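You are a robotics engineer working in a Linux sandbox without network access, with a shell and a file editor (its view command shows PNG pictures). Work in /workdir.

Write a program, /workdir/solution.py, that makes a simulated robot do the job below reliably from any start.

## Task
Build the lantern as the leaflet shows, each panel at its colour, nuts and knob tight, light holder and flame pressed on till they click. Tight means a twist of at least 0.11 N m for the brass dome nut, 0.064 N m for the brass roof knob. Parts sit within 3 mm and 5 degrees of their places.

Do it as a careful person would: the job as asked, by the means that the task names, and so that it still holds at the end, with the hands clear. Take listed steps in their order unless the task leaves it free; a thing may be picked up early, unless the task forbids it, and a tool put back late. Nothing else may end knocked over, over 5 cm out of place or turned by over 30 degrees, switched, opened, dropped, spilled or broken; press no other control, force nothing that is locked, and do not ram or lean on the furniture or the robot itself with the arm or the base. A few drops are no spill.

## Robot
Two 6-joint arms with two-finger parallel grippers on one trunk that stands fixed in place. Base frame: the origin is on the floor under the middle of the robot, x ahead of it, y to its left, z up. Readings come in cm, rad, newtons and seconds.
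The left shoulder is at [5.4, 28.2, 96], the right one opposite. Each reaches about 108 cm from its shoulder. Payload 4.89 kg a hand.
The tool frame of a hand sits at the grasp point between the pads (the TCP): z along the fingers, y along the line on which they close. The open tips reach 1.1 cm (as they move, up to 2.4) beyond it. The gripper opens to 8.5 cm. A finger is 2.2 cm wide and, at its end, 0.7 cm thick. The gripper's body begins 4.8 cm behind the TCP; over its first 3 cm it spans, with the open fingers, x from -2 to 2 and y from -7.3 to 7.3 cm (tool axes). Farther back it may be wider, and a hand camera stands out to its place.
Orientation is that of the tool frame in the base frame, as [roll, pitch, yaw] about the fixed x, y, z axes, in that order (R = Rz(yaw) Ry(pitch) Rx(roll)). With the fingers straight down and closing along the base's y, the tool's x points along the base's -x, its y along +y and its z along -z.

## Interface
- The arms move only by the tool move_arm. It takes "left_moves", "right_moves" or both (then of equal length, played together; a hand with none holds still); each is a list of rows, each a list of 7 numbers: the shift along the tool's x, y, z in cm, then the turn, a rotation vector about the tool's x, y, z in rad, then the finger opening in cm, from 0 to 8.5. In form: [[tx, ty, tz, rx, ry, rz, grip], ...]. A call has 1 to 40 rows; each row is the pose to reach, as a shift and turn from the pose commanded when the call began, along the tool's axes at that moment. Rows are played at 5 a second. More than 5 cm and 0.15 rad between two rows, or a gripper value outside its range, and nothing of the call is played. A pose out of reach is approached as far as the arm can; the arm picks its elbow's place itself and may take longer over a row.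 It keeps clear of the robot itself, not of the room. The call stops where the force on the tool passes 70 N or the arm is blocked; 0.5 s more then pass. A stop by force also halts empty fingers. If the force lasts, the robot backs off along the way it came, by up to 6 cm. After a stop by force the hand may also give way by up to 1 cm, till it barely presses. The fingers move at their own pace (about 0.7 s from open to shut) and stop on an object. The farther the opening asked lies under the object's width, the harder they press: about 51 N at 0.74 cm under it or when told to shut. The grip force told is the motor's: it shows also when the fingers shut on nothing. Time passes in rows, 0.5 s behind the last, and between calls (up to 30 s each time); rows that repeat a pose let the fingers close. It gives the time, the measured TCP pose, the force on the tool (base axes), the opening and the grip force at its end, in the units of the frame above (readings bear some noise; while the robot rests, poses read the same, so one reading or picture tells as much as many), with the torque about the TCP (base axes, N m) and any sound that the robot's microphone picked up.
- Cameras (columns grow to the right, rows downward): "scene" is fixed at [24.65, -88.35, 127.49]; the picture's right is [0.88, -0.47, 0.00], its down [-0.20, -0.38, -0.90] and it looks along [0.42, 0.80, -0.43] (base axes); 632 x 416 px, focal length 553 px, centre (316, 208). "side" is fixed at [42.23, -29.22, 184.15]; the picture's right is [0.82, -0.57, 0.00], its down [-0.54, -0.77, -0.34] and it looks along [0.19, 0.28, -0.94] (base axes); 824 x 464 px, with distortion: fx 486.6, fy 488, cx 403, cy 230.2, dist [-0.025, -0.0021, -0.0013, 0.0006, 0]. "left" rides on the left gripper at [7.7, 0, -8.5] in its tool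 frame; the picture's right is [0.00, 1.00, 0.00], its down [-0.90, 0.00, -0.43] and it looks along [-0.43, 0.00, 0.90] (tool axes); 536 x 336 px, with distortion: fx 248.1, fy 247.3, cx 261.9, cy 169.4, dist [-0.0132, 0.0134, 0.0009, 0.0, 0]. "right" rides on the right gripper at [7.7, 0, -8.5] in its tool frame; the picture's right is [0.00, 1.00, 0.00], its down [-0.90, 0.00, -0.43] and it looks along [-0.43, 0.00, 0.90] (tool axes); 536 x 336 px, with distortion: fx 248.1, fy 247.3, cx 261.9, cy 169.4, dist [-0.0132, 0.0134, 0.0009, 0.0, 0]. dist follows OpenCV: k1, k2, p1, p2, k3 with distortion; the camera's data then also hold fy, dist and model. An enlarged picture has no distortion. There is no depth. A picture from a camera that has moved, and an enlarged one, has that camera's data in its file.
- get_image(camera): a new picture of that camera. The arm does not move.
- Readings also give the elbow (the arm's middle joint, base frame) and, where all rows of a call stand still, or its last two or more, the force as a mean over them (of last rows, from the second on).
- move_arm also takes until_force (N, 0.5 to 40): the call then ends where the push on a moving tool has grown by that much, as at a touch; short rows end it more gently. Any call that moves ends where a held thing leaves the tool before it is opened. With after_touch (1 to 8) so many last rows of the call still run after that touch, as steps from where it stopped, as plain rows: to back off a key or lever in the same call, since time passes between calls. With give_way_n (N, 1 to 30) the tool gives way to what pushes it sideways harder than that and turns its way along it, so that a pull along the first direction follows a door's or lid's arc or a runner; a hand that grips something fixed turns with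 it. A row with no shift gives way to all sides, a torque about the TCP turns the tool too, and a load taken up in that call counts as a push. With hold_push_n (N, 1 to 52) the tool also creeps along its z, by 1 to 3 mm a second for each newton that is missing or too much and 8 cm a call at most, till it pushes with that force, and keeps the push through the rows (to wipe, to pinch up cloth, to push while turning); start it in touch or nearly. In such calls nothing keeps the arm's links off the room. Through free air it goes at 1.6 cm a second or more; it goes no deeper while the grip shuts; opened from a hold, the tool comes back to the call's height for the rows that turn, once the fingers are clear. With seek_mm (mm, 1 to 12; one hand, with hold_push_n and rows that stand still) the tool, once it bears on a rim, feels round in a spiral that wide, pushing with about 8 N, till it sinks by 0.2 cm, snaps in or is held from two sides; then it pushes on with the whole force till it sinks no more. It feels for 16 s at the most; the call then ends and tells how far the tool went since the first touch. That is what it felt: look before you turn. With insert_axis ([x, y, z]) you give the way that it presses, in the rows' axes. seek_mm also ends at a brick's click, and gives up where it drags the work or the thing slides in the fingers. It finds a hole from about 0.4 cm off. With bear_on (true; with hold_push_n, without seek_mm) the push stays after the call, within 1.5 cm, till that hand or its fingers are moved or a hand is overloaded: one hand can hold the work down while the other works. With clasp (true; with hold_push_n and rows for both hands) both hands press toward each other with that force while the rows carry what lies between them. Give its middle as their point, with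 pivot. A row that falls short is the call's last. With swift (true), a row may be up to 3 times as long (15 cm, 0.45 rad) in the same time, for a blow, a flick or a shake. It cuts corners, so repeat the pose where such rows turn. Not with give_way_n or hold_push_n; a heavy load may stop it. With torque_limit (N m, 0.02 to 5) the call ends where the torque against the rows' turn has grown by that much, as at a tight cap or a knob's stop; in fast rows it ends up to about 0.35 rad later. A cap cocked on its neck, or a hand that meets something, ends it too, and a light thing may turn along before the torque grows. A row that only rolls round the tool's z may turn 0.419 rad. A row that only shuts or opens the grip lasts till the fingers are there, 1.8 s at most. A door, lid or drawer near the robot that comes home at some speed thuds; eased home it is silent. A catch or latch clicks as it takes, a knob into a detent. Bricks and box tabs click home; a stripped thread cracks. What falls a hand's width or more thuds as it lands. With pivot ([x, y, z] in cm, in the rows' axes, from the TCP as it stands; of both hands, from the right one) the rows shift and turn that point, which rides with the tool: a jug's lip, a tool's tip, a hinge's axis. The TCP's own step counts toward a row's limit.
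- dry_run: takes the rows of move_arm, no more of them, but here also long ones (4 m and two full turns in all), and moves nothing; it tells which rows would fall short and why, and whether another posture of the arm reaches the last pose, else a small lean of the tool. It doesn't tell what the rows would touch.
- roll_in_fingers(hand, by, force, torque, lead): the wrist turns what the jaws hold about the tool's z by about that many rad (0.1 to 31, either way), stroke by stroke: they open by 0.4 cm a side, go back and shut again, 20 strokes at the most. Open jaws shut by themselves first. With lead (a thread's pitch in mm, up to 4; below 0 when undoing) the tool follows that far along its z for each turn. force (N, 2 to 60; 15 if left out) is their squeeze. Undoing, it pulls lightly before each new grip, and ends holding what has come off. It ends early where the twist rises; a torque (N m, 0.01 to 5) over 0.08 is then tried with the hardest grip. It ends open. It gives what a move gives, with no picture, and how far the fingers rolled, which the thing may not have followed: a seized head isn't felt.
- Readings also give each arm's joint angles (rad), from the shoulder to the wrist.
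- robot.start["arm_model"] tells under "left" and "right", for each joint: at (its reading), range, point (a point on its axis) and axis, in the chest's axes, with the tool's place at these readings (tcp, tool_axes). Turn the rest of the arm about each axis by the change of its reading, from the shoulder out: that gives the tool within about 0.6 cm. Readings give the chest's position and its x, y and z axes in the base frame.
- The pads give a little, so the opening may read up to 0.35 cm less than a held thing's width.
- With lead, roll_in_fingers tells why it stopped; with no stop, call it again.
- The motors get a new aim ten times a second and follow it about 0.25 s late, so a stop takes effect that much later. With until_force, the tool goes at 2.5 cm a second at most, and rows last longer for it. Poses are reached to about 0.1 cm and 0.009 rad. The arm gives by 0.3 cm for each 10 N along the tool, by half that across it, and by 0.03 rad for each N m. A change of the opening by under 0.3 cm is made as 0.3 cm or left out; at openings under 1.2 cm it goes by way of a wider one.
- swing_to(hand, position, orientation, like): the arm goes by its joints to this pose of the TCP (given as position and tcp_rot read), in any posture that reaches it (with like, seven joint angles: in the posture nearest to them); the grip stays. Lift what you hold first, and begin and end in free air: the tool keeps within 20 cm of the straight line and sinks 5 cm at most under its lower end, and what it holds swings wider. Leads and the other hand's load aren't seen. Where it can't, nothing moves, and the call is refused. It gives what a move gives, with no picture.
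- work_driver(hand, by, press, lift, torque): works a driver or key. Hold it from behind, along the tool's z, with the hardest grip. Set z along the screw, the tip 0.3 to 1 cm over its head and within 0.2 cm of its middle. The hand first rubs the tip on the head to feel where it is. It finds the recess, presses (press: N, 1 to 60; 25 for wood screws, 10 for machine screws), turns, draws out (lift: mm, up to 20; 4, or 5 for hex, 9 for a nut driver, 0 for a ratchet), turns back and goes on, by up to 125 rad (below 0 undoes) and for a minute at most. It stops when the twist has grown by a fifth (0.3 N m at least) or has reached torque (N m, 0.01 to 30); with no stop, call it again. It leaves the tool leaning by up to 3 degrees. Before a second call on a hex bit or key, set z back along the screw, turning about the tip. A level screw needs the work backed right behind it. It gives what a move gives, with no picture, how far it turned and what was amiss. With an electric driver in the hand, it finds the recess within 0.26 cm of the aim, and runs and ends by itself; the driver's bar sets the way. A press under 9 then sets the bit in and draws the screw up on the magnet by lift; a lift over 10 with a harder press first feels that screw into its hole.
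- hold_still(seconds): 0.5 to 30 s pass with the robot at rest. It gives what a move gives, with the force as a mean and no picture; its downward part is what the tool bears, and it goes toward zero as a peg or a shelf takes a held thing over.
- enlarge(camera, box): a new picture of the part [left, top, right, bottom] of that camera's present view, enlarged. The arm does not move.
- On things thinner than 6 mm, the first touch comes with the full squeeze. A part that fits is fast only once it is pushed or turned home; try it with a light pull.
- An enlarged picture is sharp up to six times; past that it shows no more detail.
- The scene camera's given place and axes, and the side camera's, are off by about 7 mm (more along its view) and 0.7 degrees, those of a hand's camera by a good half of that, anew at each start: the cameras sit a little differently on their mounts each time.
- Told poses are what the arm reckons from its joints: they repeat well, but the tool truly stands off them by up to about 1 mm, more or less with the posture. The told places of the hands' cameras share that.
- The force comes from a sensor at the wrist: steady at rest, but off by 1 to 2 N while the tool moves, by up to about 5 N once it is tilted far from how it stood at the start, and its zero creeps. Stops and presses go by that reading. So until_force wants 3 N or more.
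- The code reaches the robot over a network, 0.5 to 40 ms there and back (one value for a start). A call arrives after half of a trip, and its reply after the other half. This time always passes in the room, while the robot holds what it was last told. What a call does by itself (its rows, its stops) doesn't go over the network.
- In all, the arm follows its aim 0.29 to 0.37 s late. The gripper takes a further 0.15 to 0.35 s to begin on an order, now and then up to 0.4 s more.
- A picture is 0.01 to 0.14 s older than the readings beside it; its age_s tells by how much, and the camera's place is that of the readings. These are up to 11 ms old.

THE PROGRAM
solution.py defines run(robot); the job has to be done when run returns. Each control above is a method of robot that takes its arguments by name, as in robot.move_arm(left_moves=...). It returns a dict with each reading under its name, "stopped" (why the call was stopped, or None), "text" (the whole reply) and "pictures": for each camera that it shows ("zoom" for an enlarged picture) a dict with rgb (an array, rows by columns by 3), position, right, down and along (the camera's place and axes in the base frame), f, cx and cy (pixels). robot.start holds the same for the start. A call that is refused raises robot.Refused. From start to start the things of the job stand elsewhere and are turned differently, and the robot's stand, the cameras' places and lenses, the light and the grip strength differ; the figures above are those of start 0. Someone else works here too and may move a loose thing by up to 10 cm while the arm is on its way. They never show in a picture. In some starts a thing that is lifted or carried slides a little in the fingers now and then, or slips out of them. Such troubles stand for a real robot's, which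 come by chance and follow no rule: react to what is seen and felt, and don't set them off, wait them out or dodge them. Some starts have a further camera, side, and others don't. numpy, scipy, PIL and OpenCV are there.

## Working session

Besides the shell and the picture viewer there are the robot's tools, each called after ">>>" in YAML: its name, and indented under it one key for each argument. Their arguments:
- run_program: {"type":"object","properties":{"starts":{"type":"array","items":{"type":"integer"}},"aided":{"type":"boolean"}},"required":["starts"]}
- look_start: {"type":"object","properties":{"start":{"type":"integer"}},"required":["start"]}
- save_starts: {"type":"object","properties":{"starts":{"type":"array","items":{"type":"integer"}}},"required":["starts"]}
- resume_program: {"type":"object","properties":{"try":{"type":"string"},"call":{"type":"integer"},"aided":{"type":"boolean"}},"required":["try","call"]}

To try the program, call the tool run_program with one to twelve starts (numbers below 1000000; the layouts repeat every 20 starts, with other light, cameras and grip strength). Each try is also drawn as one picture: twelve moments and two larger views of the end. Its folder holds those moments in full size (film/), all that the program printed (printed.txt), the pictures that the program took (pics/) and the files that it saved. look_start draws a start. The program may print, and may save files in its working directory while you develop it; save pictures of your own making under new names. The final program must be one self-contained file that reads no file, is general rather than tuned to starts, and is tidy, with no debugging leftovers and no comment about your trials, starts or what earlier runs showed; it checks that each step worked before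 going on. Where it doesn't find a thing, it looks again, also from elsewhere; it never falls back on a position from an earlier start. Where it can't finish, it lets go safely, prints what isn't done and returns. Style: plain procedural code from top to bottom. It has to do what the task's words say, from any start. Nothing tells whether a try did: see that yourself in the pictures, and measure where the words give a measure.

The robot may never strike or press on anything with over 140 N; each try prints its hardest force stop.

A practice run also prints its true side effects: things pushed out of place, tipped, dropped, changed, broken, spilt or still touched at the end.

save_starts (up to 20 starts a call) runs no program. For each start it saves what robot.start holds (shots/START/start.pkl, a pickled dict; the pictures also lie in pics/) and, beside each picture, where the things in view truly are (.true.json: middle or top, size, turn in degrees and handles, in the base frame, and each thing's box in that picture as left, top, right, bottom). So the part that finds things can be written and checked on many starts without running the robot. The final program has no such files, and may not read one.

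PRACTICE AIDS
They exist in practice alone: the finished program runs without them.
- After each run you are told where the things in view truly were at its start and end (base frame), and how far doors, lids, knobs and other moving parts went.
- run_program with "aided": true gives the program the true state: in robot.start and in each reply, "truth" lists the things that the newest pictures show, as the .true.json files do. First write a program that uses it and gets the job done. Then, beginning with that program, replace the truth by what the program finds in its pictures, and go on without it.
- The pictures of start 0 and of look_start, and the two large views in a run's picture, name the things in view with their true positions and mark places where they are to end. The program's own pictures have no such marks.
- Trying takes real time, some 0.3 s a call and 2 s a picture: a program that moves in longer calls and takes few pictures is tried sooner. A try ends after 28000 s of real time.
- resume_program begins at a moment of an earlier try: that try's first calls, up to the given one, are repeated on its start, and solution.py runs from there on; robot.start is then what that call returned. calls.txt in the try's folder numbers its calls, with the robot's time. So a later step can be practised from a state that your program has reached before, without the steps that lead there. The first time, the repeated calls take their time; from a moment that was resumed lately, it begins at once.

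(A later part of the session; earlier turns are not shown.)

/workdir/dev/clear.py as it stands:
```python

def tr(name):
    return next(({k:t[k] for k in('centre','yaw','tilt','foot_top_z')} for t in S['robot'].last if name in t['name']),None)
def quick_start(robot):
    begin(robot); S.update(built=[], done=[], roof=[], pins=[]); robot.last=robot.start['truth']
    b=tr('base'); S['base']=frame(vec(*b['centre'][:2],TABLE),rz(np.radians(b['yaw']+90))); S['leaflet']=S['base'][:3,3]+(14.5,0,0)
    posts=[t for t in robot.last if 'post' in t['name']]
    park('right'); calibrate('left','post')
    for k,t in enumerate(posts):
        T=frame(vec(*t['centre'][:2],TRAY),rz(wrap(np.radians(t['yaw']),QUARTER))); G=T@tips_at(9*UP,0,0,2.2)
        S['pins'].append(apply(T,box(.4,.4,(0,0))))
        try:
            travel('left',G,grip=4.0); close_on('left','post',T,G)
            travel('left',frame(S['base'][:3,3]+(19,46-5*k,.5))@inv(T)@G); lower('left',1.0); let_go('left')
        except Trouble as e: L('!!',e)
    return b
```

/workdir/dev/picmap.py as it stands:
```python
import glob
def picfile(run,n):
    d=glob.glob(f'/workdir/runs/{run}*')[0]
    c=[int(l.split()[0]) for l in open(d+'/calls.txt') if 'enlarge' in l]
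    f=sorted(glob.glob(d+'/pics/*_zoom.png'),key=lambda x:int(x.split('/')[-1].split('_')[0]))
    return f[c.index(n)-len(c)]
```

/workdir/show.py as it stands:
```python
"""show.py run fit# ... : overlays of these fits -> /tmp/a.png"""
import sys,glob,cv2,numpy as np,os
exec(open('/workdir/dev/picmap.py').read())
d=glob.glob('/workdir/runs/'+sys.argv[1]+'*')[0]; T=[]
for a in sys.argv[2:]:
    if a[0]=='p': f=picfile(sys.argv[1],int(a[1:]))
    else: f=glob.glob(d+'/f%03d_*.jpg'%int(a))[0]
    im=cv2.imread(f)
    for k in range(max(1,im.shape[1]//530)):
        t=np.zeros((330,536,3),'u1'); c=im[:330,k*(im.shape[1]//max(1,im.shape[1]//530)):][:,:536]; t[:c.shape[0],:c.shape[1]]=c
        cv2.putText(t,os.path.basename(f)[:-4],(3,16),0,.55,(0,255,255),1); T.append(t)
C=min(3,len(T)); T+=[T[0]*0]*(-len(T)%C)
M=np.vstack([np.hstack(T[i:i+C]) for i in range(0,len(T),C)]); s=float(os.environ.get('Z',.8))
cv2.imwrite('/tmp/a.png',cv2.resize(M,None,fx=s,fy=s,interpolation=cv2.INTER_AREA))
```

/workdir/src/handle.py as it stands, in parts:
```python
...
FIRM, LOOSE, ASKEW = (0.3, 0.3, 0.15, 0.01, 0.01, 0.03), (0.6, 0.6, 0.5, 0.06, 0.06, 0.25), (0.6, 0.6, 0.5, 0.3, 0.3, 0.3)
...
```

```bash
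cd /workdir && Z=0.75 python3 show.py 017_start4 5 p88 p95 p99 p155 && echo ok
```

```text
ok
```

View /tmp/a.png

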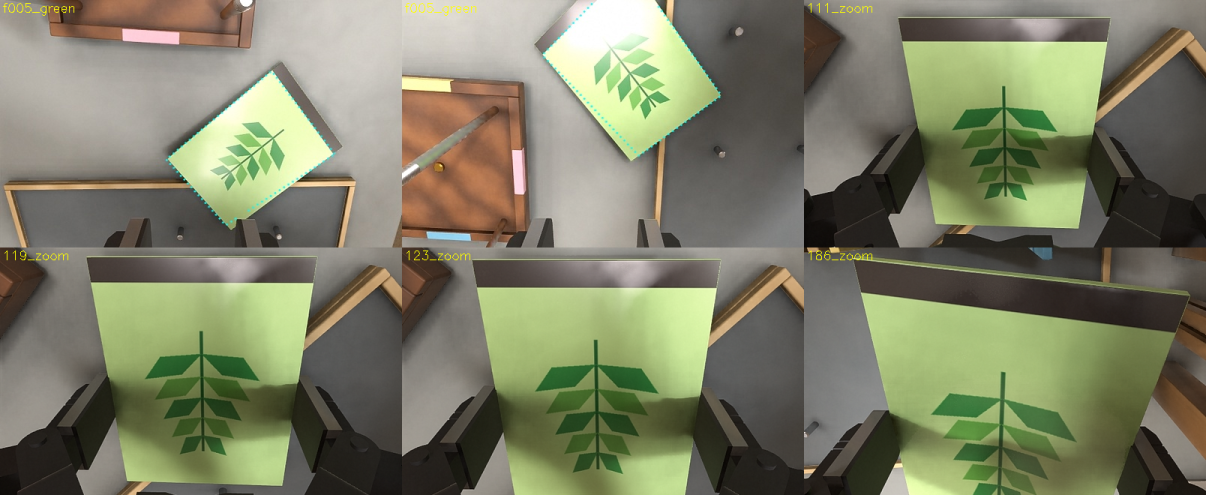

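```bash
cd /workdir
Z=0.62 python3 show.py 015_start11 260 313 384 && cp /tmp/a.png /tmp/b.png && Z=0.62 python3 show.py 015_start0 135 251 && python3 -c "
import cv2,numpy as np
a=cv2.imread('/tmp/b.png');b=cv2.imread('/tmp/a.png');cv2.imwrite('/tmp/a.png',np.vstack([a,b]));print('ok')"
```

```text
ok
```

```bash
cd /workdir && wc -l src/*.py dev/*.py && cat build.sh && cat src/core.py src/motion.py
```

```text
   94 src/core.py
  139 src/detect.py
  448 src/handle.py
  129 src/motion.py
   73 src/parts.py
  403 src/steps.py
  196 src/vision.py
   16 dev/clear.py
   19 dev/d1.py
    9 dev/ed.py
   20 dev/g1.py
   19 dev/g2.py
   34 dev/g3.py
   17 dev/kin.py
   67 dev/lib.py
    6 dev/m1.py
    8 dev/m2.py
   15 dev/m3.py
    6 dev/picmap.py
   17 dev/t1.py
   17 dev/t2.py
   86 dev/wrap.py
   68 dev/x1.py
   48 dev/x2.py
   28 dev/x3.py
   40 dev/x4.py
 2022 total
#!/bin/bash
# build.sh [dev main file]
cd /workdir; SRC="src/core.py src/motion.py src/vision.py src/parts.py src/detect.py src/handle.py src/steps.py"
if [ -n "$1" ]; then cat $SRC dev/wrap.py $1 > solution.py; else cat $SRC > solution.py; fi
python3 -m py_compile solution.py && (python3 -m pyflakes solution.py 2>/dev/null | head; wc -l solution.py)
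"""Builds the printed lantern. Lengths are in cm, angles in rad, poses are 4 x 4 matrices in the base frame."""
import cv2
import numpy as np
from scipy.spatial.transform import Rotation

QUARTER = np.pi / 2
UP = np.array([0.0, 0.0, 1.0])
S = {}                                  # the robot, its latest readings and what has been found so far


class Trouble(Exception):
    """A step went wrong; it may be tried again."""


# ---------------------------------------------------------------- geometry

def vec(*a):
    return np.array(a, float)


def norm(v):
    return float(np.linalg.norm(v))


def unit(v):
    return np.asarray(v, float) / norm(v)


def wrap(a, period=2 * np.pi):
    return (a + period / 2) % period - period / 2


def rot(v):
    return cv2.Rodrigues(np.array(v, float))[0]


def rotvec(R):
    return Rotation.from_matrix(R).as_rotvec()


def rz(a):
    return rot([0, 0, a])


def frame(p=(0, 0, 0), R=np.eye(3)):
    T = np.eye(4)
    T[:3, :3], T[:3, 3] = R, p
    return T


def inv(T):
    return frame(-T[:3, :3].T @ T[:3, 3], T[:3, :3].T)


def apply(T, p):
    return np.asarray(p, float) @ T[:3, :3].T + T[:3, 3]


def bearing(v):
    return float(np.arctan2(v[1], v[0]))


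def level(a):
    return vec(np.cos(a), np.sin(a), 0)


def flatten(T):
    return frame(T[:3, 3], rz(bearing(T[:3, 0])))


def raised(T, dz):
    return frame(T[:3, 3] + dz * UP, T[:3, :3])


def shifted(T, x):
    """T moved by x[:3] and turned by x[3:6] about its own origin, in the axes that T is given in."""
    return frame(T[:3, 3] + x[:3], rot(x[3:6]) @ T[:3, :3])


def down(p, yaw=0.0, lean=0.0):
    """Tool pose with the fingers down and the camera facing along yaw; lean tips the fingers that way."""
    return frame(p, rz(yaw) @ np.diag([-1.0, 1.0, -1.0]) @ rot([0, -lean, 0]))


def box(x, y, z):
    """Corners of a box; each side is a range or a half-width."""
    sides = [s if np.ndim(s) else (-s, s) for s in (x, y, z)]
    return np.array([[a, b, c] for a in sides[0] for b in sides[1] for c in sides[2]], float)


def lathe(profile, at=(0, 0), sides=32):
    """Vertices of a round body from its (radius, height) pairs."""
    a = np.arange(sides) * 2 * np.pi / sides
    return np.concatenate([np.c_[at[0] + r * np.cos(a), at[1] + r * np.sin(a), np.full(sides, z)] for r, z in profile])


# ---------------------------------------------------------------- the arms

ARM_SPAN, WRIST_SIDE, WRIST_OFFSET, HAND_LENGTH, ROLL_LIMIT = 81.7, 13.4, 10.0, 24.2, 2.97


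def note(reply):
    S['now'] = reply
    S['clicked'] = S.get('clicked') or 'snap' in reply['text']
    return reply


def tcp(hand):
    now = S['now']
    return frame(now[hand + '_position'], Rotation.from_euler('xyz', now[hand + '_tcp_rot']).as_matrix())


def opening(hand):
    return S['now'][hand + '_gripper_width']


def force(hand):
    return vec(*S['now'][hand + '_force'])


def tip_reach(width):
    """How far the fingertips stand beyond the TCP at this opening."""
    return float(np.interp(width, (0, 1.5, 3, 4, 5, 6, 7, 8.5), (2.36, 2.40, 2.31, 2.22, 2.08, 1.87, 1.6, 1.06)))


def finger_shapes(width):
    """Convex pieces, in tool axes, that cover both fingers."""
    tip, y = tip_reach(width), width / 2
    pad = box(1.15, (y, y + 0.9), (tip - 3.9, tip + 0.05))
    link = np.r_[box(1.8, (y, y + 3.0), (tip - 4.5, tip - 3.6)), box(1.9, (0.5, 7.0), (-8, -7))]
    return [piece * (1, side, 1) for piece in (pad, link) for side in (1, -1)]


def posture(hand, T):
    """For a tool pose: how much reach the arm has left, the arm's heading, and the wrist's roll."""
    side = 1 if hand == 'right' else -1
    wrist = T[:3, 3] - HAND_LENGTH * T[:3, 2] - S['shoulder', hand]
    heading = bearing(wrist) - side * np.arcsin(min(1.0, WRIST_SIDE / norm(wrist[:2])))
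    axis = np.cross(T[:3, 2], level(heading + QUARTER))
    if norm(axis) < 0.35:
        return -10.0, heading, 0.0
    axis = unit(axis)
    joint = wrist - WRIST_OFFSET * axis
    roll = np.arctan2(-axis @ T[:3, 1], -axis @ T[:3, 0])
    return ARM_SPAN - np.hypot(joint @ level(heading), joint[2]), heading, roll


def reachable(hand, *poses, spare=0.3):
    return all(slack > spare and abs(roll) < ROLL_LIMIT for slack, _, roll in (posture(hand, T) for T in poses))


def swing_and_yaw(T):
    axis = np.cross(-UP, T[:3, 2])
    swing = axis * np.arctan2(norm(axis), -T[2, 2]) / max(norm(axis), 1e-9)
    return swing, bearing(-rot(-swing) @ T[:3, 0])


def between(hand, A, B, step, turn):
    """Poses along the straight way from A to B; the wrist rolls the way round that its joint allows."""
    (swing_a, yaw_a), (swing_b, yaw_b) = swing_and_yaw(A), swing_and_yaw(B)
    allowed = sum(posture(hand, B)[1:]) - sum(posture(hand, A)[1:])
    spin = allowed + wrap(yaw_b - yaw_a - allowed)
    n = int(np.ceil(max(1.0, norm(B[:3, 3] - A[:3, 3]) / step, (abs(spin) + norm(swing_b - swing_a)) / turn)))
    return [frame(A[:3, 3] + t * (B[:3, 3] - A[:3, 3]),
                  rot(swing_a + t * (swing_b - swing_a)) @ down((0, 0, 0), yaw_a + t * spin)[:3, :3])
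            for t in np.arange(1, n + 1) / n]


def play(hand, poses, **options):
    """One move_arm call through these poses. Keeps track of the pose that is commanded afterwards."""
    start = S['aim', hand]
    steps = [inv(start) @ T for T in poses]
    rows = [[float(x) for x in (*D[:3, 3], *rotvec(D[:3, :3]), S['grip', hand])] for D in steps]
    reply = note(S['robot'].move_arm(**{hand + '_moves': rows}, **options))
    now, aim = tcp(hand), poses[-1]
    way = aim[:3, 3] - start[:3, 3]
    if reply['stopped'] and norm(way) > 1e-3:
        aim = frame(start[:3, 3] + unit(way) * ((now[:3, 3] - start[:3, 3]) @ unit(way)), aim[:3, :3])
    if norm(now[:3, 3] - aim[:3, 3]) > (0.15 if norm(force(hand)) < 2.5 and not options else 0.6):
        aim = frame(now[:3, 3], aim[:3, :3])
    S['aim', hand] = now if norm(rotvec(now[:3, :3].T @ aim[:3, :3])) > 0.04 else aim
    if 'left the tool' in (reply['stopped'] or ''):
        S['aim', hand] = now
        raise Trouble('the %s slipped out of the fingers' % part_with(hand))
    return reply


def part_with(hand):
    """Notes that the load has left the hand, and where. Returns its name."""
    kind, H = S['held', hand] or ('load', np.eye(4))
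    S['held', hand], S['last'] = None, tcp(hand) @ H
    return kind


def go(hand, *targets, grip=None, step=4.0, turn=0.14):
    """Moves through free air, by straight lines, from target to target."""
    if grip is not None:
        S['grip', hand] = grip
    poses = [S['aim', hand]]
    for T in targets:
        poses += between(hand, poses[-1], T, step, turn) + [T]
    poses = poses[1:]
    while poses:
        turned = [norm(rotvec(S['aim', hand][:3, :3].T @ T[:3, :3])) > 2.9 for T in poses[:40]]
        n = turned.index(True) if any(turned) else len(turned)
        reply = play(hand, poses[:n])
        if reply['stopped']:
            raise Trouble('the %s hand was stopped on its way: %s' % (hand, reply['stopped']))
        poses = poses[n:]
    if norm(tcp(hand)[:3, 3] - targets[-1][:3, 3]) > 1.0:
        raise Trouble('the %s hand did not get where it was sent' % hand)


def begin(robot):
    S.clear()
    S['robot'] = robot
    start = note(robot.start)
    for hand in ('left', 'right'):
        S['aim', hand], S['grip', hand], S['held', hand] = tcp(hand), 8.5, None
        S['shoulder', hand] = vec(*start['chest position']) + start['arm_model'][hand]['point'][0]
        S['lens', hand] = as_view(hand, start['pictures'][hand])
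        S['mount', hand] = inv(tcp(hand)) @ S['lens', hand]['told']
        S['fix', hand] = np.eye(4)
```

```bash
cd /workdir && cat src/handle.py
```

```text
# ---------------------------------------------------------------- getting about

HAND = [((-1.9, -4.5, -4.0), (1.9, 4.5, -1.3)), ((-2.0, -7.3, -10.0), (2.0, 7.3, -4.0)), ((-5.4, -3.0, -11.7), (0, 3.0, -8.0)),
        ((0, -2.0, -11.3), (9.5, 2.0, -8.0)), ((-3.8, -3.8, -16.0), (3.8, 3.8, -10.0)),
        ((-5.0, -5.0, -30.0), (5.0, 5.0, -16.0))]                                           # boxes in tool axes


def at_height(T, z):
    return raised(T, z - T[2, 3])


def within_reach(hand, T):
    """T with the fingers tipped away from the shoulder as far as it takes to get there."""
    axis = np.cross(level(bearing(T[:3, 3] - S['shoulder', hand])), UP)
    tipped = [shifted(T, np.r_[0, 0, 0, a * axis]) for a in np.arange(0, 0.8, 0.05)]
    return next((M for M in tipped if posture(hand, M)[0] > 0.6), T)


def skyline():
    return TABLE + max(piece[:, 2].max() for piece in RODS + S['built'])


def safe_height(hand, T):
    """The TCP height at which the hand, turned like T, and its load pass over everything."""
    hang = 2.4
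    if S['held', hand]:
        kind, H = S['held', hand]
        hang = max(hang, T[2, 3] - apply(T @ H, corners_of(kind))[:, 2].min())
    return skyline() + 1.3 + hang


def above(hand, T):
    return within_reach(hand, at_height(T, max(T[2, 3], safe_height(hand, T))))


def rise(hand):
    top = above(hand, S['aim', hand])
    if top[2, 3] > S['aim', hand][2, 3] + 0.2:
        go(hand, top)


def travel(hand, T, grip=None):
    """Up, across and down to T."""
    rise(hand)
    top = above(hand, T)
    go(hand, top, grip=grip)
    if top[2, 3] > T[2, 3] + 0.01:
        go(hand, T)


def park(hand):
    travel(hand, down((52, 38 if hand == 'left' else -48, 108)))


def lower(hand, distance, limit=4.0, step=0.3):
    """Goes straight down until something is felt. Returns how much of the distance is left."""
    goal = S['aim', hand][2, 3] - distance
    while S['aim', hand][2, 3] > goal + 0.01:
        start = S['aim', hand]
        n = int(np.ceil((start[2, 3] - goal) / step))
        if play(hand, [at_height(start, z) for z in np.linspace(start[2, 3], goal, n + 1)[1:41]], until_force=limit)['stopped']:
            break
    return tcp(hand)[2, 3] - goal


def settle(hand, T, tolerance=0.04):
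    """Works off what the hand, or the foot of its load, is left beside where the pose T would have it."""
    point = S['held', hand][1][:3, 3] if S['held', hand] else np.zeros(3)
    for _ in range(5):
        miss = (apply(T, point) - apply(tcp(hand), point)) * (1, 1, 0)
        if norm(miss) < tolerance:
            break
        there = frame(miss) @ S['aim', hand]
        play(hand, [raised(there, 0.2), there])


def ease(hand):
    """Lifts the hand until it no longer presses."""
    for _ in range(4):
        if force(hand)[2] > 2.5:
            play(hand, [raised(S['aim', hand], 0.03 * force(hand)[2])] * 2)
    S['aim', hand] = frame(tcp(hand)[:3, 3], S['aim', hand][:3, :3])


def set_fingers(hand, width):
    S['grip', hand] = width
    play(hand, [S['aim', hand]] * 3)


def let_go(hand, spare=1.2):
    part_with(hand)
    set_fingers(hand, min(8.5, opening(hand) + spare))


def tall_things():
    """Points on what the hand's body has to stay clear of."""
    points = [np.array([S['leaflet'] + (z / 2, y, z) for y in range(-22, 23, 2) for z in range(0, 28, 2)])]
    for piece in RODS + S['built']:
        grid = np.meshgrid(*[np.linspace(low, high, int((high - low) / 2) + 2) for low, high in zip(piece.min(0), piece.max(0))])
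        points.append(apply(S['base'], np.stack(grid, -1).reshape(-1, 3)))
    return np.concatenate(points + S['roof'])


def hand_room(G, points):
    q = apply(inv(G), points)
    return min(np.linalg.norm(np.maximum(0, np.maximum(low - q, q - high)), axis=1).min() for low, high in HAND)


# ---------------------------------------------------------------- looking for things

# Expected errors of a pose, and how far the edges are sought in each round when it is only roughly known.
FIRM, LOOSE, ASKEW = (0.3, 0.3, 0.15, 0.01, 0.01, 0.03), (0.6, 0.6, 0.5, 0.06, 0.06, 0.25), (0.6, 0.6, 0.5, 0.3, 0.3, 0.3)
COARSE = (0.8, 0.6, 0.4, 0.25, 0.15, 0.08, 0.05)
LOOK_ALIKES = ('flame', 'nut', 'knob')


def size_of(kind):
    return norm(np.ptp(corners_of(kind), axis=0)) / 2


def look_twice(hand, over, sights, yaw=0.0):
    """Close views of the (point, radius) sights from above this place, at two turns of the wrist that end at yaw."""
    poses = [down(over, a) for a in (yaw - np.sign(wrap(yaw - 0.3)) * QUARTER, yaw)]
    views = []
    for T in poses:
        travel(hand, above(hand, T))
        views += [look(hand, point, radius) for point, radius in sights]
    return views


def lookouts(hand, kind):
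    """Tool poses from which a hand's camera surveys the table, beginning where this part is laid out."""
    if kind == 'base':
        return [down(p) for p in ((62, -14, 110), (72, -20, 104), (58, -30, 112), (62, 0, 108))]
    if kind == 'space':
        places = [(-12, 6, 106), (-16, 20, 108)] if hand == 'left' else [(-14, -30, 106), (-10, -48, 106), (-14, 4, 106)]
    elif hand == 'left':
        places = [(-13, 32, 110), (-20, 22, 110), (-4, 34, 104), (-18, 44, 108), (-12, 6, 106)]
    else:
        places = [(-8, -27, 104), (-17, -36, 106), (2, -32, 100), (-14, -6, 106), (-14, 20, 104)][::-1 if kind == 'post' else 1]
    return [within_reach(hand, down(S['leaflet'] * (1, 1, 0) + p - (14.5, 0, 0))) for p in places]


def is_loose(kind, T):
    """False for what belongs to the lantern already, and for the drawings on the leaflet behind it."""
    if kind == 'base':
        return True
    p = middle(kind, T)
    on_leaflet = p[0] > S['leaflet'][0] - 1.5 and abs(p[1] - S['leaflet'][1]) < 24
    return not on_leaflet and np.abs(apply(inv(S['base']), p)[:2]).max() > 7.5


def examine(hand, kind, guess):
    """Measures a part from close by. Returns its pose and the views, or None if it is not there."""
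    p = middle(kind, guess)
    views = look_twice(hand, p, [(p, size_of(kind) + 2.2)])
    floor = p * (1, 1, 0) + apply(guess, corners_of(kind))[:, 2].min() * UP
    found = []
    for other in LOOK_ALIKES if kind in LOOK_ALIKES else (kind,):
        for upright in (True, False):
            rests = [T for T in rests_at(other, floor) if (T[2, 2] > 0.5) == upright]
            matches = match(views[-1], other, rests, 1.8) if rests else []
            if matches:
                share, T = measure(other, max(matches, key=lambda m: m[0])[1], views, LOOSE if upright else ASKEW, COARSE)
                found.append((share + agreement(other, T, views), share, other, T))
    quality, share, other, T = max(found, key=lambda f: f[0], default=(0, 0, None, None))
    if other != kind or share < 0.3 or quality < 0.95:
        return None
    return by_notches(T, views) if kind == 'post' else T, views


def survey(hand, T):
    """A wide view from this lookout. Notes where the roof lies, as the hand has to keep clear of it."""
    travel(hand, T, grip=None if S['held', hand] else 8.5)
    view = look(hand)
    S.setdefault(('grey', hand), table_grey([view]))
    if hand == 'right' and 'leaflet' in S:
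        roofs = [P for score, P in detect(view, 'roof', T[:3, 3] + (8, 0, 0), 30) if score > 0.6 and is_loose('roof', P)]
        S['roof'] = [apply(P, corners_of('roof')) for P in roofs[:1]] or S['roof']
    return view


def spot(hand, kind, glances=99):
    """Yields likely places of a loose part within the hand's reach, looking from one place after another."""
    for least in (0.45, 0.32):
        tried = []
        for T in lookouts(hand, kind):
            found = [P for score, P in detect(survey(hand, T), kind, T[:3, 3] + (8, 0, 0), 30) if score > least and is_loose(kind, P)
                     and (kind == 'base' or any(reachable(hand, G) for G, _ in ways_to_grip(kind, P)))
                     and all(norm(middle(kind, P) - p) > 1.2 for p in tried)][:3]
            tried += [middle(kind, P) for P in found]
            yield from found
            glances -= 1
            if not glances:
                return


def search(hand, kind, glances=99):
    return next(filter(None, (examine(hand, kind, guess) for guess in spot(hand, kind, glances))), None)


def locate(hand, kind):
    found = search(hand, kind)
    if not found:
        raise Trouble('the %s is not to be found' % kind)
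    return found


def calibrate(hand, kind):
    """Finds how the hand's camera really sits, from views of one part all round. Returns that part's pose."""
    for guess in spot(hand, kind):
        target = middle(kind, guess)
        ahead = bearing(target - S['shoulder', hand])
        views = []
        for yaw, lean in ((1.5, 0), (1.2, 0.4), (0, 0.45), (-1.2, 0.4), (-1.5, 0), (0, 0)):
            T = down(target, ahead + yaw, lean)
            T[:3, 3] -= T[:3, 2] * (safe_height(hand, T) + 0.5 - target[2]) / np.cos(lean)
            travel(hand, within_reach(hand, T))
            views.append(look(hand, target, size_of(kind) + 0.5))
        floor = guess[2, 3] * UP + target * (1, 1, 0)
        matches = match(views[-1], kind, [T for T in rests_at(kind, floor) if T[2, 2] > 0.5], 2.0)
        start = max(matches, key=lambda m: m[0], default=(0, guess))[1]
        x, share = fit(MODELS[kind], lambda x, view: inv(view['told'] @ shifted(np.eye(4), x)) @ shifted(start, np.r_[x[6:9], 0, 0, x[9]]),
                       [0.4] * 3 + [0.01] * 3 + [1.0, 1.0, 0.3, 0.15], views, (1.4, 1.2, 1.0, 0.8, 0.6, 0.4, 0.25, 0.15, 0.1, 0.06))
        if share > 0.5:
            S['fix', hand] = shifted(np.eye(4), x)
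            return shifted(start, np.r_[x[6:9], 0, 0, x[9]])
    raise Trouble('the %s is not to be found' % kind)


# ---------------------------------------------------------------- taking things

# Where a standing part is gripped: its width there, and the height of the fingertips over its foot.
GRIPS = {'holder': (4.5, 0.3), 'light': (3.8, 1.2), 'flame': (1.28, 0.3), 'post': (2.2, 9.0), 'frame': (3.81, -0.2),
         'nut': (1.75, 0.3), 'roof': (2.36, 2.9), 'knob': (2.2, 1.3), **dict.fromkeys(SIDES, (0.3, 9.2))}
# A part on its side: how far from its foot it is gripped, and the tilt from which it rights itself when it is stood up.
SIDE_GRIPS = {'flame': (0.8, 0.2), 'nut': (1.1, 0.25), 'knob': (1.7, 0.05)}
MOST_LEAN = 1.05                        # beyond this the hand's body would touch the table


def tips_at(p, yaw, lean, width):
    """The tool pose that puts the middle of the fingertips at p."""
    return down(p, yaw, lean) @ frame((0, 0, -tip_reach(width)))


def ways_to_grip(kind, T):
    """Tool poses in which the fingers can close on a part at rest, each with a cost."""
    width, height = GRIPS[kind]
    if T[2, 2] < 0.5:
        along, slack = SIDE_GRIPS[kind]                     # leaning over its head to stand it up, or upright to move it
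        lean, yaw = np.arccos(T[2, 2]) - MOST_LEAN - slack, bearing(-T[:3, 2])
        floor = apply(T, corners_of(kind))[:, 2].min()
        p = apply(T, along * UP) * (1, 1, 0) + (floor + 0.12) * UP
        ways = [(tips_at(p + 1.1 * np.sin(lean) * UP, yaw + a, lean, width), abs(a) * 3) for a in (0, 0.1, -0.1)]
        return ways + [(tips_at(p, yaw + a + b, 0, width), 0.5 + abs(a)) for a in (0, 0.2, -0.2, 0.4, -0.4) for b in (0, np.pi)]
    if kind in SIDES:                                       # by the side edge, which leaves the top to the other hand
        return [(facing_robot(T) @ tips_at((0, -2.0, 6.2), QUARTER, lean, width), abs(lean - 1.05)) for lean in (1.05, 0.95, 1.15)]
    if kind == 'frame':
        ways = [tips_at(5.1 * level(a) + height * UP, a + b, 0, width) for a in SIDES.values() for b in (QUARTER, -QUARTER)]
    else:
        ways = [tips_at(height * UP, a, 0, width) for a in (SIDES.values() if kind in ('post', 'roof') else np.arange(24) * np.pi / 12)]
    return [(T @ G, 0.05 * abs(bearing(-(T @ G)[:3, 0]))) for G in ways]


def facing_robot(T):
    """A panel's pose with x out of its printed face, which looks at the robot while the panel is in its rack."""
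    return T if T[0, 0] < 0 else T @ frame(R=rz(np.pi))


def choose_grip(hand, kind, T, views, goals):
    """The grip with the most room for the fingers and the hand. Returns its tool pose and the opening to come with."""
    width, tall = GRIPS[kind][0], tall_things()
    ways = [(G, cost) for G, cost in ways_to_grip(kind, T) if reachable(hand, G, raised(G, 3)) and hand_room(G, tall) > 0.6
            and (not goals or any(reachable(hand, goal @ inv(T) @ G) for goal in goals))]
    if not ways:
        raise Trouble('the %s lies where the hand cannot take it' % kind)
    if kind in ('post', *SIDES):
        return min(ways, key=lambda way: way[1])[0], width + 1.6
    tips = apply(ways[0][0], (0, 0, 2.3))
    rooms = [room(view, middle(kind, T) * (1, 1, 0) + (tips[2] + 0.3) * UP, size_of(kind) + 3, (kind, T)) for view in views]
    options = []
    for G, cost in ways:
        for spare in (1.4, 0.7):
            prints = apply(G, [(x, side * (width + spare + y) / 2, 2.3) for x in (-1.1, -0.4, 0.4, 1.1) for y in (0, 1.4) for side in (1, -1)])
            clear = np.mean([min(0.7, distance(prints).min()) for distance in rooms])
            options.append((clear + 0.4 * spare - cost, G, width + spare))
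    return max(options, key=lambda option: option[0])[1:]


def close_on(hand, kind, T, G):
    """Shuts the fingers on the part at T. The hand is near G, and the pads draw the part in line with them."""
    set_fingers(hand, GRIPS[kind][0] - 0.14 if kind == 'light' else 0.0)          # the tea light's shell is thin
    if abs(opening(hand) - GRIPS[kind][0]) > 0.25:
        raise Trouble('the fingers did not close on the %s' % kind)
    miss = inv(tcp(hand)) @ G
    S['held', hand] = kind, frame(miss[:3, 3] * (1, 0, 1), rot(rotvec(miss[:3, :3]) * (0, 1, 0))) @ inv(G) @ T


def take(hand, kind, T, views, goals=()):
    """Grips a part that was just measured, so that the hand can bring it to one of the goals, and lifts it a little."""
    if T[2, 2] > (0.9995 if kind == 'frame' else 0.9):
        T = frame(middle(kind, T) - middle(kind, flatten(T))) @ flatten(T)
    G, width = choose_grip(hand, kind, T, views, goals)
    rest = 0.8 + apply(T, corners_of(kind))[:, 2].max() - apply(G, (1.1, 0, 2.4))[2]
    travel(hand, raised(G, rest), grip=width)
    sight = [look(hand, apply(G, (0, 0, 2)), min(size_of(kind), 5) + 1)]
    share, now = measure(kind, T, sight, FIRM)
    if share < 0.4 or norm(now[:3, 3] - T[:3, 3]) > 0.4:
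        raise Trouble('the %s is no longer where it was seen' % kind)
    now = measure(kind, now, views + sight * 2, FIRM, (0.2, 0.15, 0.08, 0.05))[1]
    T, G = (frame(middle(kind, now) - middle(kind, T)) @ M for M in (T, G))
    settle(hand, raised(G, rest), 0.06)
    deeper = 0.35 if T[2, 2] < 0.5 else 0.0                 # a part on its side is gripped just over the top it lies on
    if lower(hand, S['aim', hand][2, 3] - G[2, 3] + deeper, 3.0, 0.2 if deeper else 0.35) > deeper + 0.3:
        raise Trouble('something is in the way of the fingers at the %s' % kind)
    if deeper:
        go(hand, raised(S['aim', hand], 0.08))
    close_on(hand, kind, T, G)
    if kind == 'post':
        S['pins'].append(apply(T, box(0.4, 0.4, (0, 0))))
    if kind == 'roof':
        S['roof'] = []
    go(hand, raised(S['aim', hand], 3))


def check_hold(hand):
    """Measures how the load sits in the fingers now."""
    kind, H = S['held', hand]
    if opening(hand) < GRIPS[kind][0] - 0.25:
        raise Trouble('the %s slipped out of the fingers' % part_with(hand))
    view = look(hand, middle(kind, tcp(hand) @ H), size_of(kind) + 0.6, past_load=False)
    pivot = frame((0, 0, 1.2))

    def slid(x):
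        return shifted(pivot, x) @ inv(pivot) @ H

    def place(x, view):
        return inv(eye(view)) @ view['tool'] @ slid(x)

    x, share = fit(MODELS[kind], place, (0.06, 0.04, 0.04, 0.005, 0.02, 0.02), [view], (0.2, 0.15, 0.08, 0.05))
    if share < 0.7:
        tries = [fit(MODELS[kind], place, (0.3, 0.04, 0.5, 0.005, 0.15, 0.02), [view], (0.6, 0.4, 0.25, 0.15, 0.08, 0.05), (0, 0, z, 0, a, 0))
                 for z in (0, 0.6) for a in (0, 0.12, -0.12)]
        x, share = max(tries + [(x, share + 0.15)], key=lambda t: t[1])
    if share < 0.3:
        raise Trouble('the %s does not sit in the fingers as it should' % kind)
    S['held', hand] = kind, slid(x)
    return slid(x)


def free_place(hand, kind, turns):
    """A tool pose, with one of these orientations, that puts the load on a bare piece of top in the right hand's reach."""
    H, tall = S['held', hand][1], tall_things()
    for need in (4.0, 2.5):
        for lookout in lookouts(hand, 'space'):
            centre = lookout[:3, 3] * (1, 1, 0) + (0, 0, TRAY)
            distance = room(survey(hand, lookout), centre, 24)
            spots = ground(centre, 16, 1.0, TRAY).reshape(-1, 3)
            spots = spots[distance(spots) > need]
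            options = []
            for R in turns if len(spots) else ():
                load = apply(frame(R=R) @ H, corners_of(kind))
                G = frame(-middle(kind, frame(R=R) @ H) * (1, 1, 0) - load[:, 2].min() * UP, R)
                behind = -R[:3, 2] * (1, 1, 0)
                under = [distance(spots + d * behind) - r for d, r in ((4, 3.0), (14, 3.2)) if norm(behind) > 0.5]
                clear = np.min([distance(spots) - need, np.full(len(spots), 2.0)] + under, 0)
                options += [(c - 0.03 * norm(p - centre), frame(p) @ G, p) for p, c in zip(spots, clear) if c > 0]
            for _, G, p in sorted(options, key=lambda option: -option[0])[:600]:
                if reachable(hand, G, raised(G, 12), spare=1.0) and reachable('right', down(p + 11 * UP), spare=2.5) and \
                        min(hand_room(G, tall) - 1.5, np.linalg.norm((tall - p)[:, :2], axis=1).min() - 5) > 0:
                    return G
    raise Trouble('there is no free place to put the %s' % kind)


def set_down(hand):
    """Puts the load on a free place: upright if the grip allows, else with its head to the robot. Returns its pose."""
    kind, H = S['held', hand][0], check_hold(hand)
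    lean = np.arccos(np.clip(-H[2, 2], -1, 1))
    if lean < 0.3:
        turns = [down((0, 0, 0), a)[:3, :3] for a in (0, QUARTER, -QUARTER)]
    elif lean < MOST_LEAN + SIDE_GRIPS[kind][1] + 0.12 and H[0, 2] > 0:
        turns = [down((0, 0, 0), np.pi + a, -min(lean, MOST_LEAN))[:3, :3] for a in np.r_[0.5:1.6:0.2, -0.5:-1.6:-0.2]]
    else:
        turns = [down((0, 0, 0), a, np.sign(H[0, 2]) * (lean - QUARTER) * (lean < 1.4))[:3, :3]
                 for a in ((0, 0.5, -0.5) if H[0, 2] > 0 else (2.0, -2.0))]
    G = free_place(hand, kind, turns)
    travel(hand, raised(G, 1.5))
    H = check_hold(hand)
    if lower(hand, 2.8, 3.0, 0.2) < 0.1:
        raise Trouble('there is nothing under the %s' % kind)
    place = tcp(hand) @ H
    let_go(hand)
    go(hand, raised(S['aim', hand] @ frame((0, 0, -3.5)), 0.5))
    return place


def fetch(kind, goals=()):
    """Gets a part into the right hand, upright. Posts beyond its reach are brought by the left hand."""
    found = None
    if S['last'] is not None and not S['held', 'right'] and not S['held', 'left'] and reachable('right', down(S['last'][:3, 3] + 12 * UP)):
        found = examine('right', kind, S['last'])
    for _ in range(6):
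        if S['held', 'right'] and S['held', 'right'][1][2, 2] < -0.9:
            return
        if S['held', 'right']:
            found = examine('right', kind, set_down('right'))
        found = found or search('right', kind, 1 if kind == 'post' else 99)
        if kind == 'post' and not found:
            park('right')
            if not S['held', 'left']:
                take('left', kind, *locate('left', kind))
            place = set_down('left')
            park('left')
            found = examine('right', kind, place) or search('right', kind)
        if not found:
            raise Trouble('the %s is not to be found' % kind)
        take('right', kind, *found, goals if found[0][2, 2] > 0.5 else ())
    raise Trouble('the %s will not stand up' % kind)


def hand_over(colour, goal):
    """The left hand takes a panel from its rack and gives it to the right hand."""
    if S['held', 'right']:
        return
    meeting = frame(S['leaflet'] * (1, 1, 0) + (-26, 14, skyline() + 1.5), rz(np.pi))
    travel('right', down(meeting[:3, 3] + (0, -24, 16)))
    if not S['held', 'left']:
        T, views = locate('left', colour)
        take('left', colour, facing_robot(T), views)
    travel('left', meeting @ inv(S['held', 'left'][1]))
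    grips = [tips_at(GRIPS[colour][1] * UP, a, 0, 0.3) for a in (-QUARTER, QUARTER)]
    grip = next(G for G in grips if abs(posture('right', goal @ G)[2]) < 2.4)
    T = tcp('left') @ S['held', 'left'][1]
    views = []
    for G in (down(apply(T, (1, 0, PANEL_HEIGHT + 5))), raised(T @ grip, 4.5)):
        go('right', G, grip=2.4)
        views.append(look('right', middle(colour, T) + 2 * UP, 7))
    share, T = measure(colour, T, views, LOOSE, COARSE)
    if share < 0.5:
        raise Trouble('the %s panel is not in the left hand as it should be' % colour)
    go('right', raised(T @ grip, 3.5))
    if lower('right', 3.5) > 0.3:
        raise Trouble('something is in the way of the fingers at the %s panel' % colour)
    close_on('right', colour, T, T @ grip)
    let_go('left', 2.0)
    go('left', S['aim', 'left'] @ frame((0, 0, -6)), frame((0, 14, 0)) @ S['aim', 'left'] @ frame((0, 0, -6)))
```

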